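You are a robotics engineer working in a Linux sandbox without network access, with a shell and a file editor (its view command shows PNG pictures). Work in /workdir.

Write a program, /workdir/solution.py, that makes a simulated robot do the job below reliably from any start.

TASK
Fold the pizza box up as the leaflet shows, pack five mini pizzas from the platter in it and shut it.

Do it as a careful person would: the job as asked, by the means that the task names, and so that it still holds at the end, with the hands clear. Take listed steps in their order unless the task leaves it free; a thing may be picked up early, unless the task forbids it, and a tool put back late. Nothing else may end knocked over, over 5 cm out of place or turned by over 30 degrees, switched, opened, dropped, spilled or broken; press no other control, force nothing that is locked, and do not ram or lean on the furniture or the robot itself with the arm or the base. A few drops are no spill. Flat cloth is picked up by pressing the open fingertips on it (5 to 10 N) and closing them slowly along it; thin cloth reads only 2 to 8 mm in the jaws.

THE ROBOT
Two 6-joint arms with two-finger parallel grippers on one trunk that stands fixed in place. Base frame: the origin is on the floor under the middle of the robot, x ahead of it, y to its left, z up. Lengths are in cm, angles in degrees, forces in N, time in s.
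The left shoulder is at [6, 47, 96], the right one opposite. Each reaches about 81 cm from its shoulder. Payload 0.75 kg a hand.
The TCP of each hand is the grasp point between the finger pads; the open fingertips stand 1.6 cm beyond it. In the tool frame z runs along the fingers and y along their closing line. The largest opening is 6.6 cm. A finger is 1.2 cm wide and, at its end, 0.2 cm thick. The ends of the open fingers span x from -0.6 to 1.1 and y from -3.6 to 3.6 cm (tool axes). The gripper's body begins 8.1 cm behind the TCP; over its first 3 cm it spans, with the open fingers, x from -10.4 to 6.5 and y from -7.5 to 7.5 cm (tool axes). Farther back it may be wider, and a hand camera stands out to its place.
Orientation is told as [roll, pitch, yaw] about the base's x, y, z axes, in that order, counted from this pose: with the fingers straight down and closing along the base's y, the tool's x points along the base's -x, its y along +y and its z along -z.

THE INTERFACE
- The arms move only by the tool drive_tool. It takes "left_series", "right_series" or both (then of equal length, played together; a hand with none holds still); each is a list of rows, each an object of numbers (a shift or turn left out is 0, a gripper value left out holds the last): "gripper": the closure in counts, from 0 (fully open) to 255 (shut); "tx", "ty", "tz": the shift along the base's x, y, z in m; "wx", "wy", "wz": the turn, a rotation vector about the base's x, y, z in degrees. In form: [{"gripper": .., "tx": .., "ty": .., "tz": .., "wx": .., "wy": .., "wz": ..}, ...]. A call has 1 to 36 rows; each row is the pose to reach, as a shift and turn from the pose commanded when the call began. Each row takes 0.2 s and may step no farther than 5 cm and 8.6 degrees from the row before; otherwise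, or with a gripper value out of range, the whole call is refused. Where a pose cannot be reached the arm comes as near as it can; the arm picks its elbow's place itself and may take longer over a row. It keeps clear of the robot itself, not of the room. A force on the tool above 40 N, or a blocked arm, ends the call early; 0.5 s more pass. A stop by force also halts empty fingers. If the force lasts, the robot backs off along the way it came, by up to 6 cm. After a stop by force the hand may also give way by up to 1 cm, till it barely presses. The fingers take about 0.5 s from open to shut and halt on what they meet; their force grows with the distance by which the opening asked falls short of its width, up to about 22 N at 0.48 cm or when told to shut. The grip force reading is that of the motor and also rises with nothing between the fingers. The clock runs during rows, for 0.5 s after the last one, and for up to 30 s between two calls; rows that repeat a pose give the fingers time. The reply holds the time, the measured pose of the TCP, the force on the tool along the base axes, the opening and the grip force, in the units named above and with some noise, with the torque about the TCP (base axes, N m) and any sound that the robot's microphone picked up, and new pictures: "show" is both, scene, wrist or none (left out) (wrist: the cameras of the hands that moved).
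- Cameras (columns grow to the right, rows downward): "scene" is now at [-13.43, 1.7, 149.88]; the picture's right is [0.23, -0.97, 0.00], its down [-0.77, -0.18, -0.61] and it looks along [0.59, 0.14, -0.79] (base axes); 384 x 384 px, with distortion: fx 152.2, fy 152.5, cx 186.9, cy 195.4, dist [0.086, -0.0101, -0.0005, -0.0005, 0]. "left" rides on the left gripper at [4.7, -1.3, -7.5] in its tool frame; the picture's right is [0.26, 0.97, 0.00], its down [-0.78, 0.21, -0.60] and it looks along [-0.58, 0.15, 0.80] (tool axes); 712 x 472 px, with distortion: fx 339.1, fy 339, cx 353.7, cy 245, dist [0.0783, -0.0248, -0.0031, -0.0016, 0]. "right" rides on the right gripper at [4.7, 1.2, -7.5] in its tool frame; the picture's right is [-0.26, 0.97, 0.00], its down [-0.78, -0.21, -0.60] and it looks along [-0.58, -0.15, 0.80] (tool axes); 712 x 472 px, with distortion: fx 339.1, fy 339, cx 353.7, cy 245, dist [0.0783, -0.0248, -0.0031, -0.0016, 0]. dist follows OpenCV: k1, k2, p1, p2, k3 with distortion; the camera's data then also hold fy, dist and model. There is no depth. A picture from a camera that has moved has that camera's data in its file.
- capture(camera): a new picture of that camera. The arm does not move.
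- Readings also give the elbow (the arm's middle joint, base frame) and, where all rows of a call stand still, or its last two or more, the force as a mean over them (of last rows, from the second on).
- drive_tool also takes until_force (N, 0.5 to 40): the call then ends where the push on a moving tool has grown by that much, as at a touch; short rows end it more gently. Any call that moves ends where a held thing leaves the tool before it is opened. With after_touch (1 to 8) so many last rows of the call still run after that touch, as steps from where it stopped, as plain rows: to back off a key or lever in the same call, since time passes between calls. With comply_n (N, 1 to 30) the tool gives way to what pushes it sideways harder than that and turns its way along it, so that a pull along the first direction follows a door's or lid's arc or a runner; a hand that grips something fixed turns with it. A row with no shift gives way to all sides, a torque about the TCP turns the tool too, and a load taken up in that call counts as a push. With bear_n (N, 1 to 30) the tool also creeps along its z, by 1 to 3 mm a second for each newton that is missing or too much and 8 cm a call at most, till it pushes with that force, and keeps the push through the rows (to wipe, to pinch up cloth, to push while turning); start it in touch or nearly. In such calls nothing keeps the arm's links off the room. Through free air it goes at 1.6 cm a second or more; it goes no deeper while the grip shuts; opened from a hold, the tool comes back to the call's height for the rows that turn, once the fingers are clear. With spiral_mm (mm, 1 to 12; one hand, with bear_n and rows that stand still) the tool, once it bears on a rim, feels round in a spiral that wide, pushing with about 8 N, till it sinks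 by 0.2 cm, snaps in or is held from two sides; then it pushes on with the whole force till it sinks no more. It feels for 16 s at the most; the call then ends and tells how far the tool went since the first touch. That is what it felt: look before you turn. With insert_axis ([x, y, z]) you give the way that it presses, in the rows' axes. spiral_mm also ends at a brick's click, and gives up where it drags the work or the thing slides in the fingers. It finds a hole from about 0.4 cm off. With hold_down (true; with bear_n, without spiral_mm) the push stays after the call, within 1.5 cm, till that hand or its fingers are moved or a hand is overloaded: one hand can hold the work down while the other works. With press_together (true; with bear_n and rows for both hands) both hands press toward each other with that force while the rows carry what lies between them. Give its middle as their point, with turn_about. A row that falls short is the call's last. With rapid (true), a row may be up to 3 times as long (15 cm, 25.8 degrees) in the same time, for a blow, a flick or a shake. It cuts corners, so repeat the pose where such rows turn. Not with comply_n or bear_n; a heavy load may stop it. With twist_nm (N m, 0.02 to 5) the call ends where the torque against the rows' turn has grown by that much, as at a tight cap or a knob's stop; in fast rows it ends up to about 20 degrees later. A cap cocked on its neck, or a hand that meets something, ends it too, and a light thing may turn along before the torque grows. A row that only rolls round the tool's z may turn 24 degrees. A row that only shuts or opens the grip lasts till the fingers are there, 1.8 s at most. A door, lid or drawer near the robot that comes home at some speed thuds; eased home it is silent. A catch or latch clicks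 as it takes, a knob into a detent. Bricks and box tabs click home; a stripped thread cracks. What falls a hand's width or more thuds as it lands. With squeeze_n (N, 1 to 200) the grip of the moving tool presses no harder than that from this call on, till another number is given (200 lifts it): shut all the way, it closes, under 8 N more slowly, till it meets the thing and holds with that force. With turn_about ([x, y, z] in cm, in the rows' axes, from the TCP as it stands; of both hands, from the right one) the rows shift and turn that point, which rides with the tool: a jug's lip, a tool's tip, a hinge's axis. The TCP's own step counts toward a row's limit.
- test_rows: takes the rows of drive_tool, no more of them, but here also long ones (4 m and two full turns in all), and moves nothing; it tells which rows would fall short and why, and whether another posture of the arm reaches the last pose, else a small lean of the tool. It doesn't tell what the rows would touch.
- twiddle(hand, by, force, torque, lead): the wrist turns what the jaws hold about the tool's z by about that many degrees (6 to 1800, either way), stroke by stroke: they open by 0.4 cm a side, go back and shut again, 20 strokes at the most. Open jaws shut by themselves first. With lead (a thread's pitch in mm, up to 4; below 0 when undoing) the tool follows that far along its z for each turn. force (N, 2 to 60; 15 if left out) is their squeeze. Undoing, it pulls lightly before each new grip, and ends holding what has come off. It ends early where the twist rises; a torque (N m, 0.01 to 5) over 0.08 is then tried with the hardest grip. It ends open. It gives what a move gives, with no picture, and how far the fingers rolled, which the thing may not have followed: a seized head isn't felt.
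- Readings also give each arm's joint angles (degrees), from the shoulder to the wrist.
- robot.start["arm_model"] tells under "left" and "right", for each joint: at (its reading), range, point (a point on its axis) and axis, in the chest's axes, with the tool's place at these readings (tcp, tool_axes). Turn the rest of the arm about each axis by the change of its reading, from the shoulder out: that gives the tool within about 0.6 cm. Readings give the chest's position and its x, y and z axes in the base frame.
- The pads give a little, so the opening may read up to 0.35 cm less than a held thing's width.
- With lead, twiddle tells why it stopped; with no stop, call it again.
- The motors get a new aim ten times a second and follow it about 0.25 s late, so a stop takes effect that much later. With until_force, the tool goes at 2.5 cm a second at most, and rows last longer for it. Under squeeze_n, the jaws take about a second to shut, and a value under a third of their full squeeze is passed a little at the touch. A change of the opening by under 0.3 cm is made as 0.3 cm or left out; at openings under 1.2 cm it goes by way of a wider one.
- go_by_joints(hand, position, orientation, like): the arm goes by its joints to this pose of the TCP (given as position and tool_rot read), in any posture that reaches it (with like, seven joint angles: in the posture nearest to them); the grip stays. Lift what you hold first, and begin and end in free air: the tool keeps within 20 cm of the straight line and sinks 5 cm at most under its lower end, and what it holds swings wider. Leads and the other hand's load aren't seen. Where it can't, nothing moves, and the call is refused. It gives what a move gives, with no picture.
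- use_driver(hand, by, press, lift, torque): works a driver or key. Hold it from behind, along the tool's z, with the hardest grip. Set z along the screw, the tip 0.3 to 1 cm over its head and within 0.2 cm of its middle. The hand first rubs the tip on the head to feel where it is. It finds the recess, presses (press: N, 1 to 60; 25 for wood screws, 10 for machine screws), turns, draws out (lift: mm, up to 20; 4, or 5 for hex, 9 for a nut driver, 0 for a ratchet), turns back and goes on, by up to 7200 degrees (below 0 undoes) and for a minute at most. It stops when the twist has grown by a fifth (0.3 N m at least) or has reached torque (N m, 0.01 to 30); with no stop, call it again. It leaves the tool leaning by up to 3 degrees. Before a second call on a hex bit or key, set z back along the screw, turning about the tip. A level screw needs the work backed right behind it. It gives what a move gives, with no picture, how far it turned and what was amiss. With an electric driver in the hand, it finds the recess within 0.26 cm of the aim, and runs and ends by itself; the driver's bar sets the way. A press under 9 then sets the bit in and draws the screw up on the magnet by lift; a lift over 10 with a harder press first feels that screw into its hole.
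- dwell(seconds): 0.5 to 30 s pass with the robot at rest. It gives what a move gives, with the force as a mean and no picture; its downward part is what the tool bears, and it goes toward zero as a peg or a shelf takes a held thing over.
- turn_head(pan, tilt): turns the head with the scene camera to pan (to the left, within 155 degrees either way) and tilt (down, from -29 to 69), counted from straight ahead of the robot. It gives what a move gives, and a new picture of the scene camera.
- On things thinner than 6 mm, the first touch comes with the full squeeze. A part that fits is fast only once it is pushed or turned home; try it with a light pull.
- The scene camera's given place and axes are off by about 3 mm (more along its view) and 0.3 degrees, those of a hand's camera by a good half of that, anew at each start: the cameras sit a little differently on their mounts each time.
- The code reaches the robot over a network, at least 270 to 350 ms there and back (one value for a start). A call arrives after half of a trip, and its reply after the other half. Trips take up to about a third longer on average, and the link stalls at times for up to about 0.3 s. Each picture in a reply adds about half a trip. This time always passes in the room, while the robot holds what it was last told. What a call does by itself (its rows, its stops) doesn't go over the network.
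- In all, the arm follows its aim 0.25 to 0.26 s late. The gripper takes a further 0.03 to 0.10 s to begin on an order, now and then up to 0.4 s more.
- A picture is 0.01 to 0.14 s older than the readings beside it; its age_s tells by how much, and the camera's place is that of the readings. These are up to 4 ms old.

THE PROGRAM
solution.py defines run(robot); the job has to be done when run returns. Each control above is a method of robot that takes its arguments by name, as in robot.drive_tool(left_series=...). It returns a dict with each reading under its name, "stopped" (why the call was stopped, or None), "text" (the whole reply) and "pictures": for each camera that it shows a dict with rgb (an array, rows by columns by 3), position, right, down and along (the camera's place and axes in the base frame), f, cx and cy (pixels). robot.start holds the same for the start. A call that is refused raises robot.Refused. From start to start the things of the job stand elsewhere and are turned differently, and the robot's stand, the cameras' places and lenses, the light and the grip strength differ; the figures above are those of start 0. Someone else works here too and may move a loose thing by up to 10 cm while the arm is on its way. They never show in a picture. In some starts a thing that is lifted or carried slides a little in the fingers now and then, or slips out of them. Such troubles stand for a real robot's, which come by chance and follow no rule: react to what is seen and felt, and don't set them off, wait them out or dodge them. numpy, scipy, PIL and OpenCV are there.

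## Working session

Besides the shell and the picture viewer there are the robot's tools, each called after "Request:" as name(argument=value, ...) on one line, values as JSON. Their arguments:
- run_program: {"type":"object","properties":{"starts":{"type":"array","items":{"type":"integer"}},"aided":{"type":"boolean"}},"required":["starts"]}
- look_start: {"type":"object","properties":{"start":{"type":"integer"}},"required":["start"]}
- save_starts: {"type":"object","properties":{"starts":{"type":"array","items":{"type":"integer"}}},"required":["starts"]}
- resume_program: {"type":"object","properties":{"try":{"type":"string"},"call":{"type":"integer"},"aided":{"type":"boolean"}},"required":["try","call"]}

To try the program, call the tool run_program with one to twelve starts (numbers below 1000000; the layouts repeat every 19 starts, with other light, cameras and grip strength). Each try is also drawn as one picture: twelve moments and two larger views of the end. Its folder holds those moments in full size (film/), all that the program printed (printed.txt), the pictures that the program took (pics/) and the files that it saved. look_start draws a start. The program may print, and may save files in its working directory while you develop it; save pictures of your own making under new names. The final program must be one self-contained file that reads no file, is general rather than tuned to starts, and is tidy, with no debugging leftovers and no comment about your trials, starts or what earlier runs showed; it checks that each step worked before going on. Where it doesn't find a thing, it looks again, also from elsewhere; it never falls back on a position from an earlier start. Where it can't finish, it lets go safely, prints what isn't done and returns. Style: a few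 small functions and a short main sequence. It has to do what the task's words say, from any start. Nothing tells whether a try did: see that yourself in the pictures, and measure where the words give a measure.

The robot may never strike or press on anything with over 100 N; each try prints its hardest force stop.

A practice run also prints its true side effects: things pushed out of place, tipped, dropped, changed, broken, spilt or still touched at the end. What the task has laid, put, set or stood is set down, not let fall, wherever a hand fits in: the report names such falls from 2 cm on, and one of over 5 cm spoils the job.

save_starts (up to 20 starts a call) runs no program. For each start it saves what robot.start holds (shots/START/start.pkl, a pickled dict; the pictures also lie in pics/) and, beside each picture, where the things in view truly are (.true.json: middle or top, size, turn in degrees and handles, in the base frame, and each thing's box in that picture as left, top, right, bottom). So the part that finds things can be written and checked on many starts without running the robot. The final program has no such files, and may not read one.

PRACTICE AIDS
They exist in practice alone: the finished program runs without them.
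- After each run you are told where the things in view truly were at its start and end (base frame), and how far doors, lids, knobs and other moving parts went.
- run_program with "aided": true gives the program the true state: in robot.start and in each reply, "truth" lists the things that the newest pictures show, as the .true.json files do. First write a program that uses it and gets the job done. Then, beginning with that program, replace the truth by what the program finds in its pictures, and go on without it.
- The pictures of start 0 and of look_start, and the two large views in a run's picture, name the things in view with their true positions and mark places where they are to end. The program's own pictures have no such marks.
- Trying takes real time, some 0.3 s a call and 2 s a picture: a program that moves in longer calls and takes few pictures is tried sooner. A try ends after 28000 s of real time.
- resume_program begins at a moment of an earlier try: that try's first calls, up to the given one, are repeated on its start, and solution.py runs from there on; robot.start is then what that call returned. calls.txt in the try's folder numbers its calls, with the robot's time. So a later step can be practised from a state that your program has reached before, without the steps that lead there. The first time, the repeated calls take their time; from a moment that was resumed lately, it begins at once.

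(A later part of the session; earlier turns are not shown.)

```bash
cd /workdir; ls runs | tail -8; cat dev/d.sh; for s in 13 2 6; do echo "=== $s"; dev/d.sh 044_start$s | grep -E "^(---|inner|side|wing|flap)" | cut -c1-220; done
```

```text
042_start12
043_start12
043_start13
043_start2
043_start9
044_start13
044_start2
044_start6
#!/bin/bash
# compact dev.txt: dev/d.sh RUNDIR-prefix [sed range]
for f in /workdir/runs/$1*/dev.txt; do echo "--- $(basename $(dirname $f))"; sed -n "${2:-1,\$}p" $f | sed -E 's/ \(the readings are.*//; s/the force on the tool passed its limit at/F>/; s/stopped in //; s/Trying again to/RETRY/; s/ [0-9]+s / /; s/err //; s/ 0\./ ./g; s/-0\./-./g' | cut -c1-150; done
=== 13
--- 044_start13
inner  | -1.16 .39 4.84 .16 f0 a0 | -1.13 .39 4.70 .13 f7 a0 | -1.20 .34 3.28 3.47 f10 a46 rest 10
side-  | -1.06 .31 4.95 .06 f0 a0 | -1.06 .29 4.87 .03 f8 a0 | -.98 .31 3.85 2.97 f8 a38 rest 14
side+  | -1.36 .20 4.72 -.05 f0 a0 | -1.22 .15 4.67 -.13 f11 a0 | -1.34 .25 3.20 2.68 f0 a0 rest 0
side+  | -1.23 .23 4.84 -.03 f0 a0 | -1.16 .17 4.66 -.11 f8 a0 | -1.26 .25 3.27 2.68 f0 a0 rest 0
side+  | -1.31 .24 4.80 -.01 f1 a0 | -1.39 .17 4.68 -.10 f8 a0 | -1.46 .26 3.55 3.01 f8 a40 rest 16
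wing+  | -1.95 .32 4.09 .09 f0 a0 | -1.93 .23 3.89 -.02 f7 a0 | -2.00 .28 3.04 2.40 f7 a37 rest 13
flap  | -1.56 .23 4.45 -.03 f0 a0 | -1.58 .16 4.03 -.08 f4 a0 | -1.62 .26 3.06 2.32 f0 a0 rest 0
flap  | -1.81 .22 4.24 -.01 f0 a0 | -1.83 .20 4.07 -.06 f11 a0 | -1.86 .28 3.22 2.49 f7 a39 rest 14
wing-  | -1.75 .26 4.18 .03 f0 a0 | -1.78 .22 3.83 -.02 f0 a0 | -1.75 .27 2.96 2.27 f0 a1 rest 1
wing-  | -1.94 .25 4.06 -.02 f0 a1 | -1.93 .22 4.01 -.02 f8 a1 | -1.90 .29 2.86 2.26 f0 a0 rest 0
wing-  | -2.04 .24 4.03 -.01 f0 a0 | -2.06 .21 3.98 -.05 f8 a0 | -1.97 .29 2.81 2.29 f0 a0 rest 0
=== 2
--- 044_start2
inner  | -1.48 .36 4.55 .12 f0 a0 | -1.42 .36 4.41 .10 f6 a0 | -1.41 .41 3.00 3.43 f6 a43 rest 10
side-  | -1.11 .25 4.95 -.00 f0 a0 | -1.10 .26 4.77 .00 f8 a0 | -1.12 .32 3.32 2.72 f0 a0 rest 0
side-  | -1.00 .24 5.04 .04 f0 a0 | -1.02 .28 4.75 .05 f6 a0 | -1.01 .33 3.44 2.71 f0 a1 rest 1
side-  | -1.06 .22 4.94 -.02 f0 a1 | -1.06 .25 4.77 -.00 f6 a1 | -1.06 .35 3.45 2.77 f0 a1 rest 1
side+  | -1.21 .24 4.80 -.03 f0 a0 | -1.27 .28 4.69 -.00 f10 a0 | -1.19 .35 3.34 2.79 f0 a0 rest 0
side+  | -1.20 .23 4.87 -.03 f0 a0 | -1.15 .26 4.71 -.02 f9 a0 | -1.05 .36 3.24 2.68 f0 a0 rest 0
side+  | -1.14 .24 4.86 -.02 f0 a0 | -1.16 .27 4.74 -.01 f8 a0 | -1.09 .33 3.82 3.02 f7 a39 rest 15
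wing+  | -2.08 .38 3.99 .13 f0 a0 | -2.01 .38 3.96 .13 f9 a0 | -1.95 .42 2.77 2.39 f0 a0 rest 0
wing+  | -1.97 .36 4.07 .13 f0 a0 | -1.99 .36 4.01 .13 f10 a0 | -1.93 .41 2.70 2.36 f0 a0 rest 0
wing+  | -2.00 .40 4.00 .15 f0 a0 | -1.97 .40 3.96 .15 f10 a0 | -1.89 .42 2.76 2.39 f0 a0 rest 0
flap  | -1.76 .28 4.30 .01 f0 a0 | -1.74 .27 4.19 .01 f8 a0 | -1.73 .35 3.35 2.58 f6 a39 rest 15
wing-  | -1.97 .25 4.07 -.02 f0 a0 | -1.98 .25 4.02 .00 f10 a0 | -1.94 .30 2.60 2.18 f0 a0 rest 0
wing-  | -2.02 .25 4.12 -.01 f1 a0 | -2.04 .24 4.07 -.02 f11 a0 | -1.95 .33 2.65 2.25 f0 a0 rest 0
wing-  | -1.91 .23 4.09 -.03 f0 a0 | -1.94 .22 4.02 -.03 f10 a0 | -1.87 .32 2.97 2.36 f0 a0 rest 0
=== 6
--- 044_start6
inner  | -1.34 .38 4.70 .14 f0 a0 | -1.31 .39 4.52 .13 f9 a0 | -1.36 .39 3.10 3.43 f8 a44 rest 10
side-  | -1.11 .33 4.91 .09 f0 a0 | -1.12 .32 4.83 .06 f9 a0 | -1.11 .42 3.26 2.79 f0 a0 rest 0
side-  | -1.07 .31 4.93 .09 f0 a0 | -1.13 .32 4.70 .06 f9 a0 | -1.12 .40 3.54 2.91 f0 a1 rest 1
side-  | -1.00 .33 5.03 .09 f0 a1 | -.97 .33 4.77 .07 f9 a1 | -1.02 .41 3.79 3.00 f8 a39 rest 14
side+  | -1.18 .30 4.92 .04 f0 a0 | -1.18 .29 4.86 .02 f8 a0 | -1.10 .35 3.89 3.10 f8 a40 rest 16
wing+  | -1.95 .39 4.04 .14 f0 a0 | -1.94 .33 3.77 .08 f10 a0 | -1.90 .37 2.87 2.37 f0 a0 rest 0
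wing+  | -2.10 .40 3.97 .15 f0 a0 | -2.10 .35 3.89 .09 f8 a0 | -2.07 .37 2.65 2.35 f0 a0 rest 0
wing+  | -1.98 .38 4.02 .13 f0 a0 | -1.99 .32 3.96 .08 f8 a0 | -1.94 .36 2.81 2.35 f0 a0 rest 0
flap  | -1.89 .25 4.16 -.02 f0 a0 | -1.89 .23 4.14 -.04 f9 a0 | -1.89 .32 3.25 2.58 f8 a40 rest 15
wing-  | -1.87 .25 4.18 .02 f0 a0 | -1.89 .24 3.90 -.01 f9 a0 | -1.83 .31 3.01 2.35 f0 a0 rest 0
wing-  | -1.82 .25 4.14 -.02 f0 a0 | -1.82 .21 3.90 -.04 f6 a0 | -1.82 .29 3.05 2.33 f0 a0 rest 0
wing-  | -1.96 .23 4.08 -.04 f0 a0 | -1.95 .22 3.87 -.05 f10 a0 | -1.90 .31 2.72 2.24 f0 a0 rest 0
```

```bash
cd /workdir; wc -l src/*; cat src/c_moves.py
```

```text
  282 src/a_arm.py
  351 src/b_see.py
  291 src/c_moves.py
  278 src/d_bench.py
  236 src/e_job.py
 1438 total
# ---------------------------------------------------------------- movements
# A pose is (TCP, tool axes, gap of the jaws, push of the fingertips), in the box's own axes.
# A movement is a list of stages. The hand flies to its first pose and then goes in straight lines.

SKIN = CARD / 2
WALL = 5.1
ACROSS, FORWARD = flat((1, 0)), flat((0, -1))
BETWEEN_TIPS = np.array([0.3, 0, TIP])
FLAPS = {'side-': ((-9.65, 5), FORWARD, 4.8), 'side+': ((9.65, 7), FORWARD, 4.8), 'front': ((0, -10.16), ACROSS, 10.04),
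         'inner': ((0, -15.64), ACROSS, 4.56), 'flap': ((0, 34.3), ACROSS, 4.1),
         'wing-': ((-9.2, 26), FORWARD, 3.95), 'wing+': ((9.2, 26), FORWARD, 3.95)}


def stage(*poses, step=1.0, turn=5.0, **options):
    return poses, step, turn, options


def pose(point, axes, spot, gap, push=NO_PUSH):
    """The pose that puts a spot of the tool at a point."""
    return point - axes @ spot, axes, gap, push


def jaws(out, along, rise, lean):
    """Tool axes that close along out, raised by rise, with the fingers leaning toward along; and the side of the outer finger."""
    (c, s), (lean_c, lean_s) = cos_sin(rise), cos_sin(lean)
    closing, fingers = out * c + UP * s, (out * s - UP * c) * lean_c + along * lean_s
    outer = 1 if np.cross(closing, fingers) @ along < 0 else -1
    return np.array([np.cross(outer * closing, fingers), outer * closing, fingers]).T, outer


def lowest(axes, gap, sides=(-1, 1)):
    """The lowest spot of the fingertips."""
    corners = np.array([(x, side * (gap / 2 + y), TIP) for x in (-0.2, 0.8) for y in (0, 0.25) for side in sides])
    height = corners @ axes[2]
    return corners[height < height.min() + 0.03].mean(0)


def pad(gap, side, lean):
    """The spot at the end of one finger's pad."""
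    return BETWEEN_TIPS + [np.clip(lean / 10, -0.5, 0.5), side * gap / 2, 0]


def flap(name):
    """Where a crease is worked, the directions outward and along it, and the length of its flap."""
    crease, along, length = FLAPS[name]
    return flat(crease) + UP * SKIN, flat(PANELS[name][2]), along, length


def wall_axes(out, angle):
    """The directions up a wall that is folded by angle, and away from its outer face."""
    c, s = cos_sin(angle)
    return out * c + UP * s, out * s - UP * c


def folded(name, point, **angles):
    return Box((0, 0, 0), 0, angles).point(name, point)


def spring_back(angle):
    """About where a crease comes to rest after it was folded so far."""
    return 0.56 * (angle - 10)


def pressing(point, axes, force, away=UP * 8):
    """Press on a point with shut fingers; then leave."""
    def at(shift, push=NO_PUSH):
        return pose(point + shift, axes, lowest(axes, 0), 0, push)

    return [stage(at(UP * 6.5), at(UP * 0.7), at(UP * 0), at(UP * 0, -UP * force)),
            stage(at(UP * 0), at(UP * 0.7), at(away), step=2)]


def dragging(points, axes, force=11):
    """Press open fingertips on the card and slide them, and the card with them, along a row of points."""
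    def at(point, lift, push=NO_PUSH):
        return pose(point + UP * (CARD + lift), axes, lowest(axes, OPEN), OPEN, push)

    first, last = points[0], points[-1]
    slide = [at(b, 0, force * (0.6 * unit(b - a) - UP)) for a, b in zip(points, points[1:])]
    return [stage(at(first, 8), at(first, 0.7), at(first, 0), at(first, 0, -UP * force)),
            stage(*slide, *slide[-1:] * 2, step=1.2),
            stage(at(last, 0, -UP * force), at(last, 0), at(last, 0.7), at(last, 8), step=2)]


def shoving(points, axes):
    """Slide shut fingertips over the table along a row of points, pushing the card's edge ahead of them."""
    def at(point, lift, push=NO_PUSH):
        return pose(point + UP * lift, axes, lowest(axes, 0), 0, push)

    first, last = points[0], points[-1]
    slide = [at(b, 0, 6 * (0.7 * unit(b - a) - UP)) for a, b in zip(points, points[1:])]
    return [stage(at(first, 8), at(first, 0.7), at(first, 0), at(first, 0, -UP * 6)),
            stage(*slide, *slide[-1:] * 2, at(last, 0), at(last - unit(last - points[-2]) * 0.7, 0.5), at(last, 8), step=1.2)]


def curl_path(length, angle, top, steepest=36):
    """One fingertip stays on the card behind a crease while the other pad sweeps the flap up to top.

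    Gives how far behind the crease, and the rise of the closing line, the gap and the flap's angle along the way.
    """
    def face(radius, a):
        c, s = cos_sin(a)
        return np.array([behind + radius * c + SKIN * s, radius * s - SKIN * c - SKIN])

    def rise_for(edge, depth):
        return heading(edge) - np.degrees(np.arcsin(min(depth / np.linalg.norm(edge), 1)))

    behind = min(6.15 - length * cos_sin(angle)[0] - SKIN * cos_sin(angle)[1], length + 0.5)
    rise = max(-2.5, rise_for(face(length, angle), max(length - behind * cos_sin(steepest)[1], 0.8)))
    depth, path, radius = face(length, angle) @ cos_sin(rise + 90), [], None
    for a in np.arange(angle, top + 0.5, 5):
        if radius is None:
            rise = max(rise, rise_for(face(length, a), depth))
            if rise > steepest and a - steepest < 58:
                break
            rise = min(rise, steepest)
            gap = face(length, a) @ cos_sin(rise)
            radius = behind * cos_sin(rise)[1] if a - rise > 90 else None
        if radius is not None:
            rise, gap = heading(face(radius, a)), np.linalg.norm(face(radius, a))
            if face(length, a) @ cos_sin(rise) < 0.3:
                break
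        path.append((rise, gap, a))
    return behind, path


def curling(name, angle, top, lean):
    """Fold a flap farther with one hand, which holds the card down as it does so."""
    crease, out, along, length = flap(name)
    behind, path = curl_path(length, max(angle, 0), top)

    def at(rise, gap, lift=0.0, press=0.0, squeeze=0.0):
        axes, outer = jaws(out, along, rise, lean)
        return pose(crease - out * (behind + 0.1) + UP * (SKIN + lift), axes, lowest(axes, gap, [-outer]), gap - squeeze,
                    -UP * press - out * 5 * (squeeze > 0))

    first, (last, gap, end) = path[0][0], path[-1]
    sweep = [at(rise, gap - 0.1, 0, 28, 0.55 if a - rise < 45 else 0.35) for rise, gap, a in path]
    leave = max(last, 22) if end - last > 90 else last
    return [stage(at(first, OPEN, 7), at(first, OPEN, 1), at(first, OPEN), at(first, OPEN, 0, 7), *[at(first, path[0][1] - 0.1, 0, 7)] * 3),
            stage(at(first, path[0][1] - 0.1, 0, 28), *sweep[:1] * 3, squeeze_n=10),
            stage(*sweep[1:], squeeze_n=10 if path[0][2] - first < 45 else 200),
            stage(*[at(r, g, 0, 6) for r, g in np.linspace((last, gap), (leave, OPEN), 5)], at(leave, OPEN, 0.5), at(leave, OPEN, 6), squeeze_n=200)]


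def stroking(name, angle, top, lean, slant=5, preload=6, stiffness=1.0):
    """Get one pad under the raised edge of a wall, and push the wall over to top."""
    crease, out, along, length = flap(name)
    axes, outer = jaws(out, along, -slant, lean)

    def at(point, push=NO_PUSH):
        return pose(point, axes, pad(OPEN, outer, lean), OPEN, push)

    def edge(a):
        return crease + np.dot((length, SKIN), wall_axes(out, a))

    def tip(a):
        depth = np.interp(a, [50, 85], [min(edge(angle)[2] - 0.05, 1.2), 1.2])
        return edge(a) - depth * (UP + out * np.tan(np.radians(slant)) if a < 90 - slant else wall_axes(out, a)[0])

    def pushing(a):
        amounts = np.interp(a, [35, 70], [preload, 0]), stiffness * np.interp(a - angle, [0, 15, 145], [0, 3.5, 10])
        return at(tip(a), -np.dot(amounts, wall_axes(out, a)))

    near = tip(angle) + out * 0.7
    back = [tip(a) + wall_axes(out, a)[1] * 0.3 for a in np.linspace(top, max(spring_back(top) - 11, 60), 5)[1:]]
    return [stage(at(flat(near) + UP * (near[2] + 7)), at(near + UP), at(near), at(tip(angle)), *[pushing(angle)] * 2),
            stage(*map(pushing, (angle + 2, *steps(angle + 2, top, 8), top))),
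            stage(*map(at, back), at(back[-1] + UP * 5), step=1.5)]


def tucking_ear(side, end, wall, angle, top, lean):
    """Swing the ear at one end of a raised side inward with one fingertip; the other finger stays outside the side."""
    up_wall, off_wall = wall_axes(ACROSS * side, wall)
    ahead = -FORWARD * end
    crease = np.array([side * 9.65, end * 9.83, SKIN]) + up_wall * 2.7
    axes, outer = jaws(ACROSS * side, -ahead, 0, lean)

    def at(a, off=0.0, lift=0.0):
        c, s = cos_sin(a)
        off += SKIN + np.interp(a, [0, 60, 90, 140], [0.9, 0.8, 0.5, 0.25])
        point = crease + (ahead * c - off_wall * s) * 3.9 + (ahead * s + off_wall * c) * off
        gap = np.clip((crease - point) @ off_wall + 0.7, 0, OPEN)
        return pose(point + UP * lift, axes, pad(gap, -outer, 0), gap)

    rest = top / 2 - 5
    return [stage(at(angle, 1, 5), at(angle, 1)),
            stage(at(angle), *map(at, steps(angle, top, 10)), at(top), at(top)),
            stage(*[at(a, 0.3) for a in steps(top, rest, 20)], at(rest, 0.5, 5), step=1.5)]


def clamping(side, lean):
    """Grip a side, pause while its ear springs forward, and hold it a little past upright; then let it go."""
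    def at(out, height, gap, wall=88, press=0):
        return pose([side * (9.65 + out), 4, height], jaws(ACROSS * side, FORWARD, wall - 90, lean)[0], BETWEEN_TIPS, gap, -UP * press)

    return [stage(at(0.8, 8, 5), at(0.8, 1.3, 5), at(0.4, 1.3, 3), at(0.1, 1.3, 1.5), *[at(0.05, 1.3, 0)] * 6,
                  *[at(0, 1.3, 0, 90)] * 3, at(-0.05, 1.3, 0, 92.5, 6)),
            stage(at(0, 1.3, 0, 90), at(0, 1.3, 2), *[at(0.75, 1.3, 5)] * 2, at(0.75, 8.3, 5), step=1.5)]


def rolling(wall, roll, lean):
    """Stand the front wall up and fold its inner part level over the ears; then on down, till the tabs seat in their slots."""
    def over(wall, roll, slant, off=None, lift=0.0, force=5.0):
        off, top = np.interp(roll, [0, 100], [0.3, 0]) if off is None else off, min(max(roll / 2, roll - 12), 90)
        point = folded('inner', [0, -19.2, -SKIN - off], front=wall, top=top, inner=roll - top)
        axes, outer = jaws(FORWARD, ACROSS, -slant, lean)
        clear = 0.25 - (point - flap('front')[0]) @ wall_axes(FORWARD, wall)[1]
        gap = np.clip(clear / cos_sin(wall + slant)[1], 4.4 if roll < 91 else 0, OPEN)
        return pose(point + UP * lift, axes, pad(gap, -outer, lean), gap, -wall_axes(FORWARD, wall + roll)[1] * force)

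    def astride(height, slant, span, gap, press=0):
        axes, outer = jaws(FORWARD, ACROSS, -slant, lean + 7)
        point = [0, -10.31 + (5 - height) * np.tan(np.radians(min(slant, 0))), height]
        return pose(point, axes, pad(span, outer, lean + 7), gap, -UP * press)

    def slowly(*poses, **options):
        return stage(*[p for p in poses for _ in range(4)], step=0.4, turn=3, **options)

    return [stage(over(wall, roll, 27, 1.8, 4, 0), over(wall, roll, 27, 1.8, 0, 0), over(wall, roll, 27, 0.5, 0, 0),
                  *[over(a, roll, 27, 0.4, 0, 2) for a in np.linspace(wall, 88, 4)]),
            stage(*[over(88, a, 27) for a in (25, 40, 55, 70) if a > roll], over(88, max(roll, 82), 27), step=0.6),
            stage(over(88, 95, 26), over(88, 108, 24), over(89, 120, 20), over(90, 130, 15), step=0.6),
            slowly(astride(1.9, 5, 3, 3), astride(2, -12, 3, 3), astride(2, -12, 3, 0), astride(2, -6, 2.4, 0), astride(2, 0, 1, 0)),
            slowly(astride(2, 0, 1, 0), astride(2, 0, 1, 0, 6), astride(1.7, 0, 1, 0, 12), astride(1.2, 0, 1, 0, 16), squeeze_n=8),
            stage(astride(1.2, 0, 1, 0), *[astride(1.9, 0, 1.6, 3)] * 3, astride(8, 0, 1.6, 3), squeeze_n=200)]


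def raising_lid(angle, lean, top=85):
    """Take the lid by its near wing, bring it upright to break the crease of the back wall, and ease it back."""
    def at(a, gap, shift=NO_PUSH):
        axes, _ = jaws(-ACROSS, FORWARD, 0, lean - np.interp(a, [20, 85], [0, 28]))
        return pose(folded('lid', [-9.15, 27, 2.2], back=a) + shift, axes, [0.3, 0, 1.0], gap)

    rest = top / 2 - 5
    return [stage(at(angle, 3.5, UP * 6), at(angle, 3.5)),
            stage(*[at(angle, 0)] * 5, squeeze_n=10),
            stage(*[at(a, 0) for a in (*steps(angle, top, 7), top, top, *steps(top, rest, 9))], step=1.5),
            stage(*[at(rest, 3)] * 3, at(rest, 3, FORWARD * 5 + UP * 6), step=1.5, squeeze_n=200)]


def swinging_lid(back, lid, azimuth):
    """Push the lid up from behind with shut fingers and over to 130, then to 158 degrees; then leave."""
    axes = pointing(azimuth, 40)

    def at(a, behind=0.0, lift=0.0):
        wall = min(a - lid, 86)
        point = folded('lid', [0, np.interp(a, [60, 120], [32.8, 31]), -0.2], back=wall, lid=a - wall)
        return pose(point + [0, behind, lift], axes, [np.interp(a, [100, 140], [-0.2, 0.8]), 0, TIP], 0)

    start = back + lid
    return [stage(at(start, 5, 4), at(start, 4, -1.5), at(start, 0.5, -1), *map(at, steps(start, 130, 5)), step=1.5),
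            stage(*map(at, steps(130, 158, 5)), step=1.5),
            stage(at(158, 3, 3), step=1.5)]


def backing(azimuth):
    """Set shut fingers behind the back wall, so that the box cannot slide; then leave."""
    def at(v, height):
        return pose([0, v, height], pointing(azimuth, 8), [-0.25, 0, TIP], 0)

    return [stage(at(15, 10), at(12, 3.6), at(10.3, 3.6)), stage(at(13, 4), at(14, 12), step=1.5)]


def tucking_flap(start, angle, lean):
    """Take the half shut lid over by its flap; then bend the flap in behind the front wall and down."""
    axes, outer = jaws(-FORWARD, ACROSS, 40, lean)

    def at(lid, a, force=0, off=0.0, shift=NO_PUSH):
        point = folded('flap', [0, 36.8, -SKIN - off], back=88, lid=lid - 88, flap=a)
        return pose(point + shift, axes, pad(5.5, -outer, lean), 5.5, -FORWARD * force)

    way = (160, 75, 1), (161, 88, 2), (162, 100, 3), (166, 102, 3), (170, 102, 3), (173, 100, 3), (173, 75, 0)
    return [stage(at(start, angle, 0, 0.5, -5 * axes[:, 2]), at(start, angle, 0, 0.5), at(start, angle), at(158, angle + 10)),
            stage(*[at(*w) for w in way for _ in range(3)], step=0.3, turn=2),
            stage(at(173, 75, 0, 0, FORWARD * 3 + UP * 5), step=1.5)]


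def moving_pizza(source, grip, target, release):
    """Take a pizza by its rim, carry it just over the wall and set it down."""
    def at(middle, axes, gap, height=None):
        return pose(middle if height is None else flat(middle) + UP * height, axes, [0.3, 0, 1.35], gap)

    high = WALL + 2
    return [stage(at(source, grip, OPEN, source[2] + 5), *[at(source, grip, OPEN)] * 2, step=1.2),
            stage(*[at(source, grip, 0)] * 6, squeeze_n=4.5),
            stage(at(source, grip, 0, high), at(target, release, 0, high), step=2),
            stage(at(target, release, 0, target[2] + 1), *[at(target, release, 0)] * 2, step=1.5),
            stage(*[at(target, release, 6)] * 3, at(target, release, 6, high + 2), step=1.5, squeeze_n=200)]
```

```bash
cd /workdir; ls -t tmp/*.py | head -3; cat $(ls -t tmp/*.py | head -1); cat dev/mk.sh; dev/d.sh 044_start13 | head -24; cat dev/harness.py
```

```text
tmp/x.py
tmp/prog.py
def probe(bench, arm, what, keys, reply):
    T = reply.get('truth') or []; a = {SHORT[t['name'][10:]]: t['now'] for t in T if t['name'][10:] in SHORT}
    b = [np.array([*t['centre'][:2], t['yaw']]) for t in T if t['name'] == 'pizza box']
    p, R = arm.pose(arm.q); w = arm.width; pg, Rg = arm.pose(arm.goal)
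    tips = [bench.box.local(p + R @ np.array([0.3, s * w / 2, TIP])) for s in (-1, 1)]
    print(what, *tips, 'e', (p + R[:, 2] * TIP - pg - Rg[:, 2] * TIP) @ bench.box.axes, np.round(np.degrees(rotvec(R @ Rg.T)) @ bench.box.axes, 1), 'F', np.round(np.array(reply[arm.name + '_ft_force']) @ bench.box.axes),
          'w %.2f/%.2f/%.0f' % (w, arm.gap, reply[arm.name + '_finger_force']), ' '.join('%s %.1f' % (_ab(k), a[k]) for k in keys if k in a), *b)
def stepwise(bench, arm, keys, chunk, stages=None):
    k = 0
    while bench.todo[arm]:
        plan, options = bench.todo[arm].pop(0)
        n = chunk if stages is None or k in stages else len(plan)
        for i in range(0, len(plan), n):
            probe(bench, arm, '%d.%d' % (k, i), keys, bench.rig.play(arm, plan[i:i + n], **options))
        k += 1
def nicks(bench):
    for arm, name, top, lean in ((bench.right, 'inner', 50, 0), (bench.left, 'side-', 40, 5), (bench.left, 'side+', 40, 0), (bench.left, 'wing+', 40, -10), (bench.left, 'flap', 40, 0), (bench.left, 'wing-', 40, 0)):
        for k in range(3):
            bench.begin(arm, (curling(name, 0, top, l) for l in leans(lean))); out = ''
            while bench.todo[arm]:
                r = bench.go_on(arm); a = {SHORT[t['name'][10:]]: t['now'] for t in r.get('truth') or [] if t['name'][10:] in SHORT}
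                p, R = arm.pose(arm.q); tips = [bench.box.local(p + R @ np.array([0.3, s * arm.width / 2, TIP])) for s in (-1, 1)]
                crease, o = flap(name)[:2]; tips = sorted([((t - crease) @ o, t[2]) for t in tips])
                now = a.get(name, -99) + (a.get('top', 0) if name == 'inner' else 0)
                if bench.todo[arm]: out += ' | %.2f %.2f %.2f %.2f f%.0f a%.0f' % (*tips[0], *tips[1], r[arm.name + '_finger_force'], now)
            print(name, out, 'rest %.0f' % now)
            bench.expect({name: (max(now, 0), -3, 25)}); bench.look(arm, flap(name)[0])
            if now > 4: break
        if arm is bench.right: bench.park(arm)
STEPS = [lay_out, nicks]
#!/bin/bash
# dev/mk.sh [UNTIL-step|-] [run call step]   |  dev/mk.sh plain
cd /workdir
cat src/[a-e]_*.py > solution.py
[ "$1" = plain ] && exit
U=None; [ -n "$1" ] && [ "$1" != - ] && U="'$1'"
R=None; [ -n "$2" ] && R="('$(ls -d /workdir/runs/$2* | tail -1)', $3, '$4')"
{ echo; cat dev/logrobot.py; echo "LIMIT, UNTIL, RESUME = ${LIMIT:-4500}, $U, $R"; cat dev/harness.py; [ -n "$EXTRA" ] && cat $EXTRA; } >> solution.py
python3 -c "import solution" && echo built
--- 044_start13
== lay_out at #0
#5 search (40.5 10.5 18) -.10 .70 .0  | 
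    misfit l0.4 l0.5 l0.5 l0.5 l0.3 l0.4 r0.3 r0.5 r0.5 r0.4 r0.3 r0.3 []
    misfit l0.2 l0.3 l0.6 l0.3 l0.5 l0.3 r0.3 r0.4 r0.5 r0.3 r0.3 r0.3 []
    misfit l0.2 l0.3 l0.6 l0.2 l0.5 l0.3 r0.3 r0.4 r0.5 r0.3 r0.3 r0.3 l0.1 r0.1 [-.12, -.02]
#39 calibrated z 73.91 (40.6 10.5 18) -.03 .72 .5  | 
    left [-1.48 -.18  .69  .61  1.31  2.99] [-.14  .11  .09] [-.06 -.25 -.02 -.   -.2 ] [1.   .98 1.08 1.08]
    right [ .68 -.1   .14  1.13 -2.93 -.23] [-.   -.18 -.  ] [-.01 -.09  .01  .01 -.15] [1.04 .81 .96 .91]
#46 swing (33.7 10.2 2) -.22 .75 1.3 [111 .28][131 .69] | 
#53 slide (42.1 5.5 5) .11 .73 1.3 [106 .86] | 
#59 swing (39.6 5.6 -0) -.04 .63 .7 [119 .50] | 
#66 slide (41.1 5.5 0) .14 .72 1.0 [106 .85] | 
== nicks at #67
inner  | -1.16 .39 4.84 .16 f0 a0 | -1.13 .39 4.70 .13 f7 a0 | -1.20 .34 3.28 3.47 f10 a46 rest 10
#74 nicks (41.2 5.6 0) .12 .58 1.0 [103 .61] | inner 10/8
side-  | -1.06 .31 4.95 .06 f0 a0 | -1.06 .29 4.87 .03 f8 a0 | -.98 .31 3.85 2.97 f8 a38 rest 14
#82 nicks (41.3 5.6 0) .09 .68 1.2 [105 .72] | side- 13/14
side+  | -1.36 .20 4.72 -.05 f0 a0 | -1.22 .15 4.67 -.13 f11 a0 | -1.34 .25 3.20 2.68 f0 a0 rest 0
#89 nicks (41.2 6.0 0) .16 1.13 1.4 [57 .35] | side+ -1/0
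side+  | -1.23 .23 4.84 -.03 f0 a0 | -1.16 .17 4.66 -.11 f8 a0 | -1.26 .25 3.27 2.68 f0 a0 rest 0
#96 nicks (41.0 5.8 0) .09 .76 1.4 [58 .59] | side+ -1/0
side+  | -1.31 .24 4.80 -.01 f1 a0 | -1.39 .17 4.68 -.10 f8 a0 | -1.46 .26 3.55 3.01 f8 a40 rest 16
#103 nicks (40.8 5.8 0) .01 .80 .3 [50 .41] | side+ 16/16


# ================================================================ DEV HARNESS
import pickle, traceback, sys
np.set_printoptions(precision=2, suppress=True, linewidth=200)
SHORT = {'left side': 'side-', 'right side': 'side+', 'left front ear': 'front ear-', 'right front ear': 'front ear+', 'left back ear': 'back ear-', 'right back ear': 'back ear+',
         'front wall': 'front', 'wall top': 'top', 'inner wall': 'inner', 'back wall': 'back', 'lid': 'lid', 'lid flap': 'flap', 'left lid wing': 'wing-', 'right lid wing': 'wing+'}
def _ab(n): return n.replace('front ear', 'fe').replace('back ear', 'be')
_plain_run = run
_out = []
def print(*a, **k):
    import builtins
    if not _out: _out.append(open('dev.txt', 'w'))
    builtins.print(*a, file=_out[0], flush=True)
    if str(a[0]).startswith(('END', 'Stopped', 'Traceback')): builtins.print(*a)
def run(robot):
    log = Log(robot, LIMIT); base = RESUME[1] if RESUME else 0; last = {}
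    put0 = log.put
    def put(name, kw, rep):
        last['rep'] = rep; put0(name, kw, rep)
        if rep.get('stopped') or 'heard' in rep.get('text', '') or 'out of reach' in rep.get('text', ''):
            print('  #%d %s' % (base + log.n - 1, rep.get('stopped') or ''), *[l[:120] for l in rep['text'].split('\n') if 'heard' in l or 'out of reach' in l])
    log.put = put
    def truth():
        T = last['rep'].get('truth') or []
        b = [np.array([*t['centre'][:2], t['yaw']]) for t in T if t['name'] == 'pizza box']
        return (b[0] if b else None), {SHORT[t['name'][10:]]: t['now'] for t in T if t['name'][10:] in SHORT}
    def state(bench):
        return dict(arms=[dict(vars(a)) for a in bench.rig.arms], heard=bench.rig.heard, todo=[bench.todo[a] for a in bench.rig.arms],
                    boxes=[b and (b.place, b.yaw, b.angles) for b in (bench.box, bench.home)], guesses=bench.guesses, step=last.get('step'),
                    more={k: v for k, v in vars(bench).items() if k not in ('robot', 'rig', 'left', 'right', 'box', 'home', 'guesses', 'todo')})
    def save(bench): pickle.dump(state(bench), open('st_%03d.pkl' % (base + log.n - 1), 'wb'))
    def show(bench, what):
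        b, a = truth(); box = bench.box
        err = '' if b is None else 'err %.2f %.2f %.1f' % (*(box.place[:2] - b[:2]), wrapped(box.yaw - b[2]))
        pairs = ['%s %.0f/%s' % (_ab(n), v, '%.0f' % a[n] if n in a else '?') for n, v in box.angles.items()
                 if n in last.get('unsure', ()) or abs(v - a.get(n, v)) > 4]
        print('#%d %.0fs %s (%.1f %.1f %.0f) %s %s | %s' % (base + log.n - 1, last.get('clock', 0), what, *box.place[:2], box.yaw, err, last.get('fit', ''), ' '.join(pairs)), flush=True)
        last['fit'] = ''
    def caller(): return [f.name for f in traceback.extract_stack()[:-2] if f.name not in ('<lambda>', 'insist')][-1]
    look0, search0, track0, insist0, calib0, fit0 = Bench.look, Bench.search, track, Bench.insist, calibrate, fit_arms
    def look(self, *a, **k):
        last['unsure'] = [n for g in self.guesses for n in g]
        log.note = dict(look=state(self), args=(a[0].name, a[1:]))
        try: return look0(self, *a, **k)
        finally: last['clock'] = last['rep'].get('clock', 0); show(self, caller()); save(self)
    def search(self, *a, **k):
        try: return search0(self, *a, **k)
        finally: show(self, 'search')
    def tracked(*a, **k):
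        f = track0(*a, **k); last['fit'] = last.get('fit', '') + '[%d %.2f]' % (f.count, f.agreement); return f
    def calib(bench, arms):
        try: calib0(bench, arms)
        finally:
            show(bench, 'calibrated z %.2f' % bench.box.place[2]); save(bench)
            for a in arms: print('   ', a.name, np.degrees(a.error[:6]), a.error[6:9], np.degrees(a.error[9:]), a.softness[:, 1:3].ravel())
    def fitted(arms, sights, touches, box):
        before = [round(float((p + R @ lowest(R, 0))[2] - last['bench'].box.place[2] - CARD), 2) for p, R in (a.pose(q) for a, q in touches)]
        r = fit0(arms, sights, touches, box); print('    misfit', ' '.join('%s%.1f' % (s[0].name[0], m) for s, m in zip(sights + touches, r[1])), before); return r
    Bench.look, Bench.search = look, search; globals().update(track=tracked, calibrate=calib, fit_arms=fitted)
    init0 = Bench.__init__
    def init(self, robot):
        init0(self, robot); last['bench'] = self
        if RESUME:
            s = pickle.load(open(RESUME[0] + '/st_%03d.pkl' % RESUME[1], 'rb'))
            for a, d, t in zip(self.rig.arms, s['arms'], s['todo']): vars(a).update(d); self.todo[a] = t
            self.box, self.home = [b and Box(*b) for b in s['boxes']]; self.guesses, self.rig.heard = s['guesses'], s['heard']; vars(self).update(s['more'])
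    Bench.__init__ = init
    names = [s.__name__ for s in STEPS]
    first = names.index(RESUME[2]) if RESUME else 0
    def wrap(step):
        def go(bench):
            last['step'] = step.__name__; save(bench); print('== %s at #%d' % (step.__name__, base + log.n - 1), flush=True); step(bench)
        go.__name__ = step.__name__; return go
    globals()['STEPS'] = [wrap(s) for s in STEPS[first:names.index(UNTIL) + 1 if UNTIL else None]]
    try: _plain_run(log)
    except Exception: print(traceback.format_exc())
    r = log.capture(camera='scene'); b, a = truth()
    print('END', b, ' '.join('%s %.0f' % (_ab(n), v) for n, v in a.items()))
```

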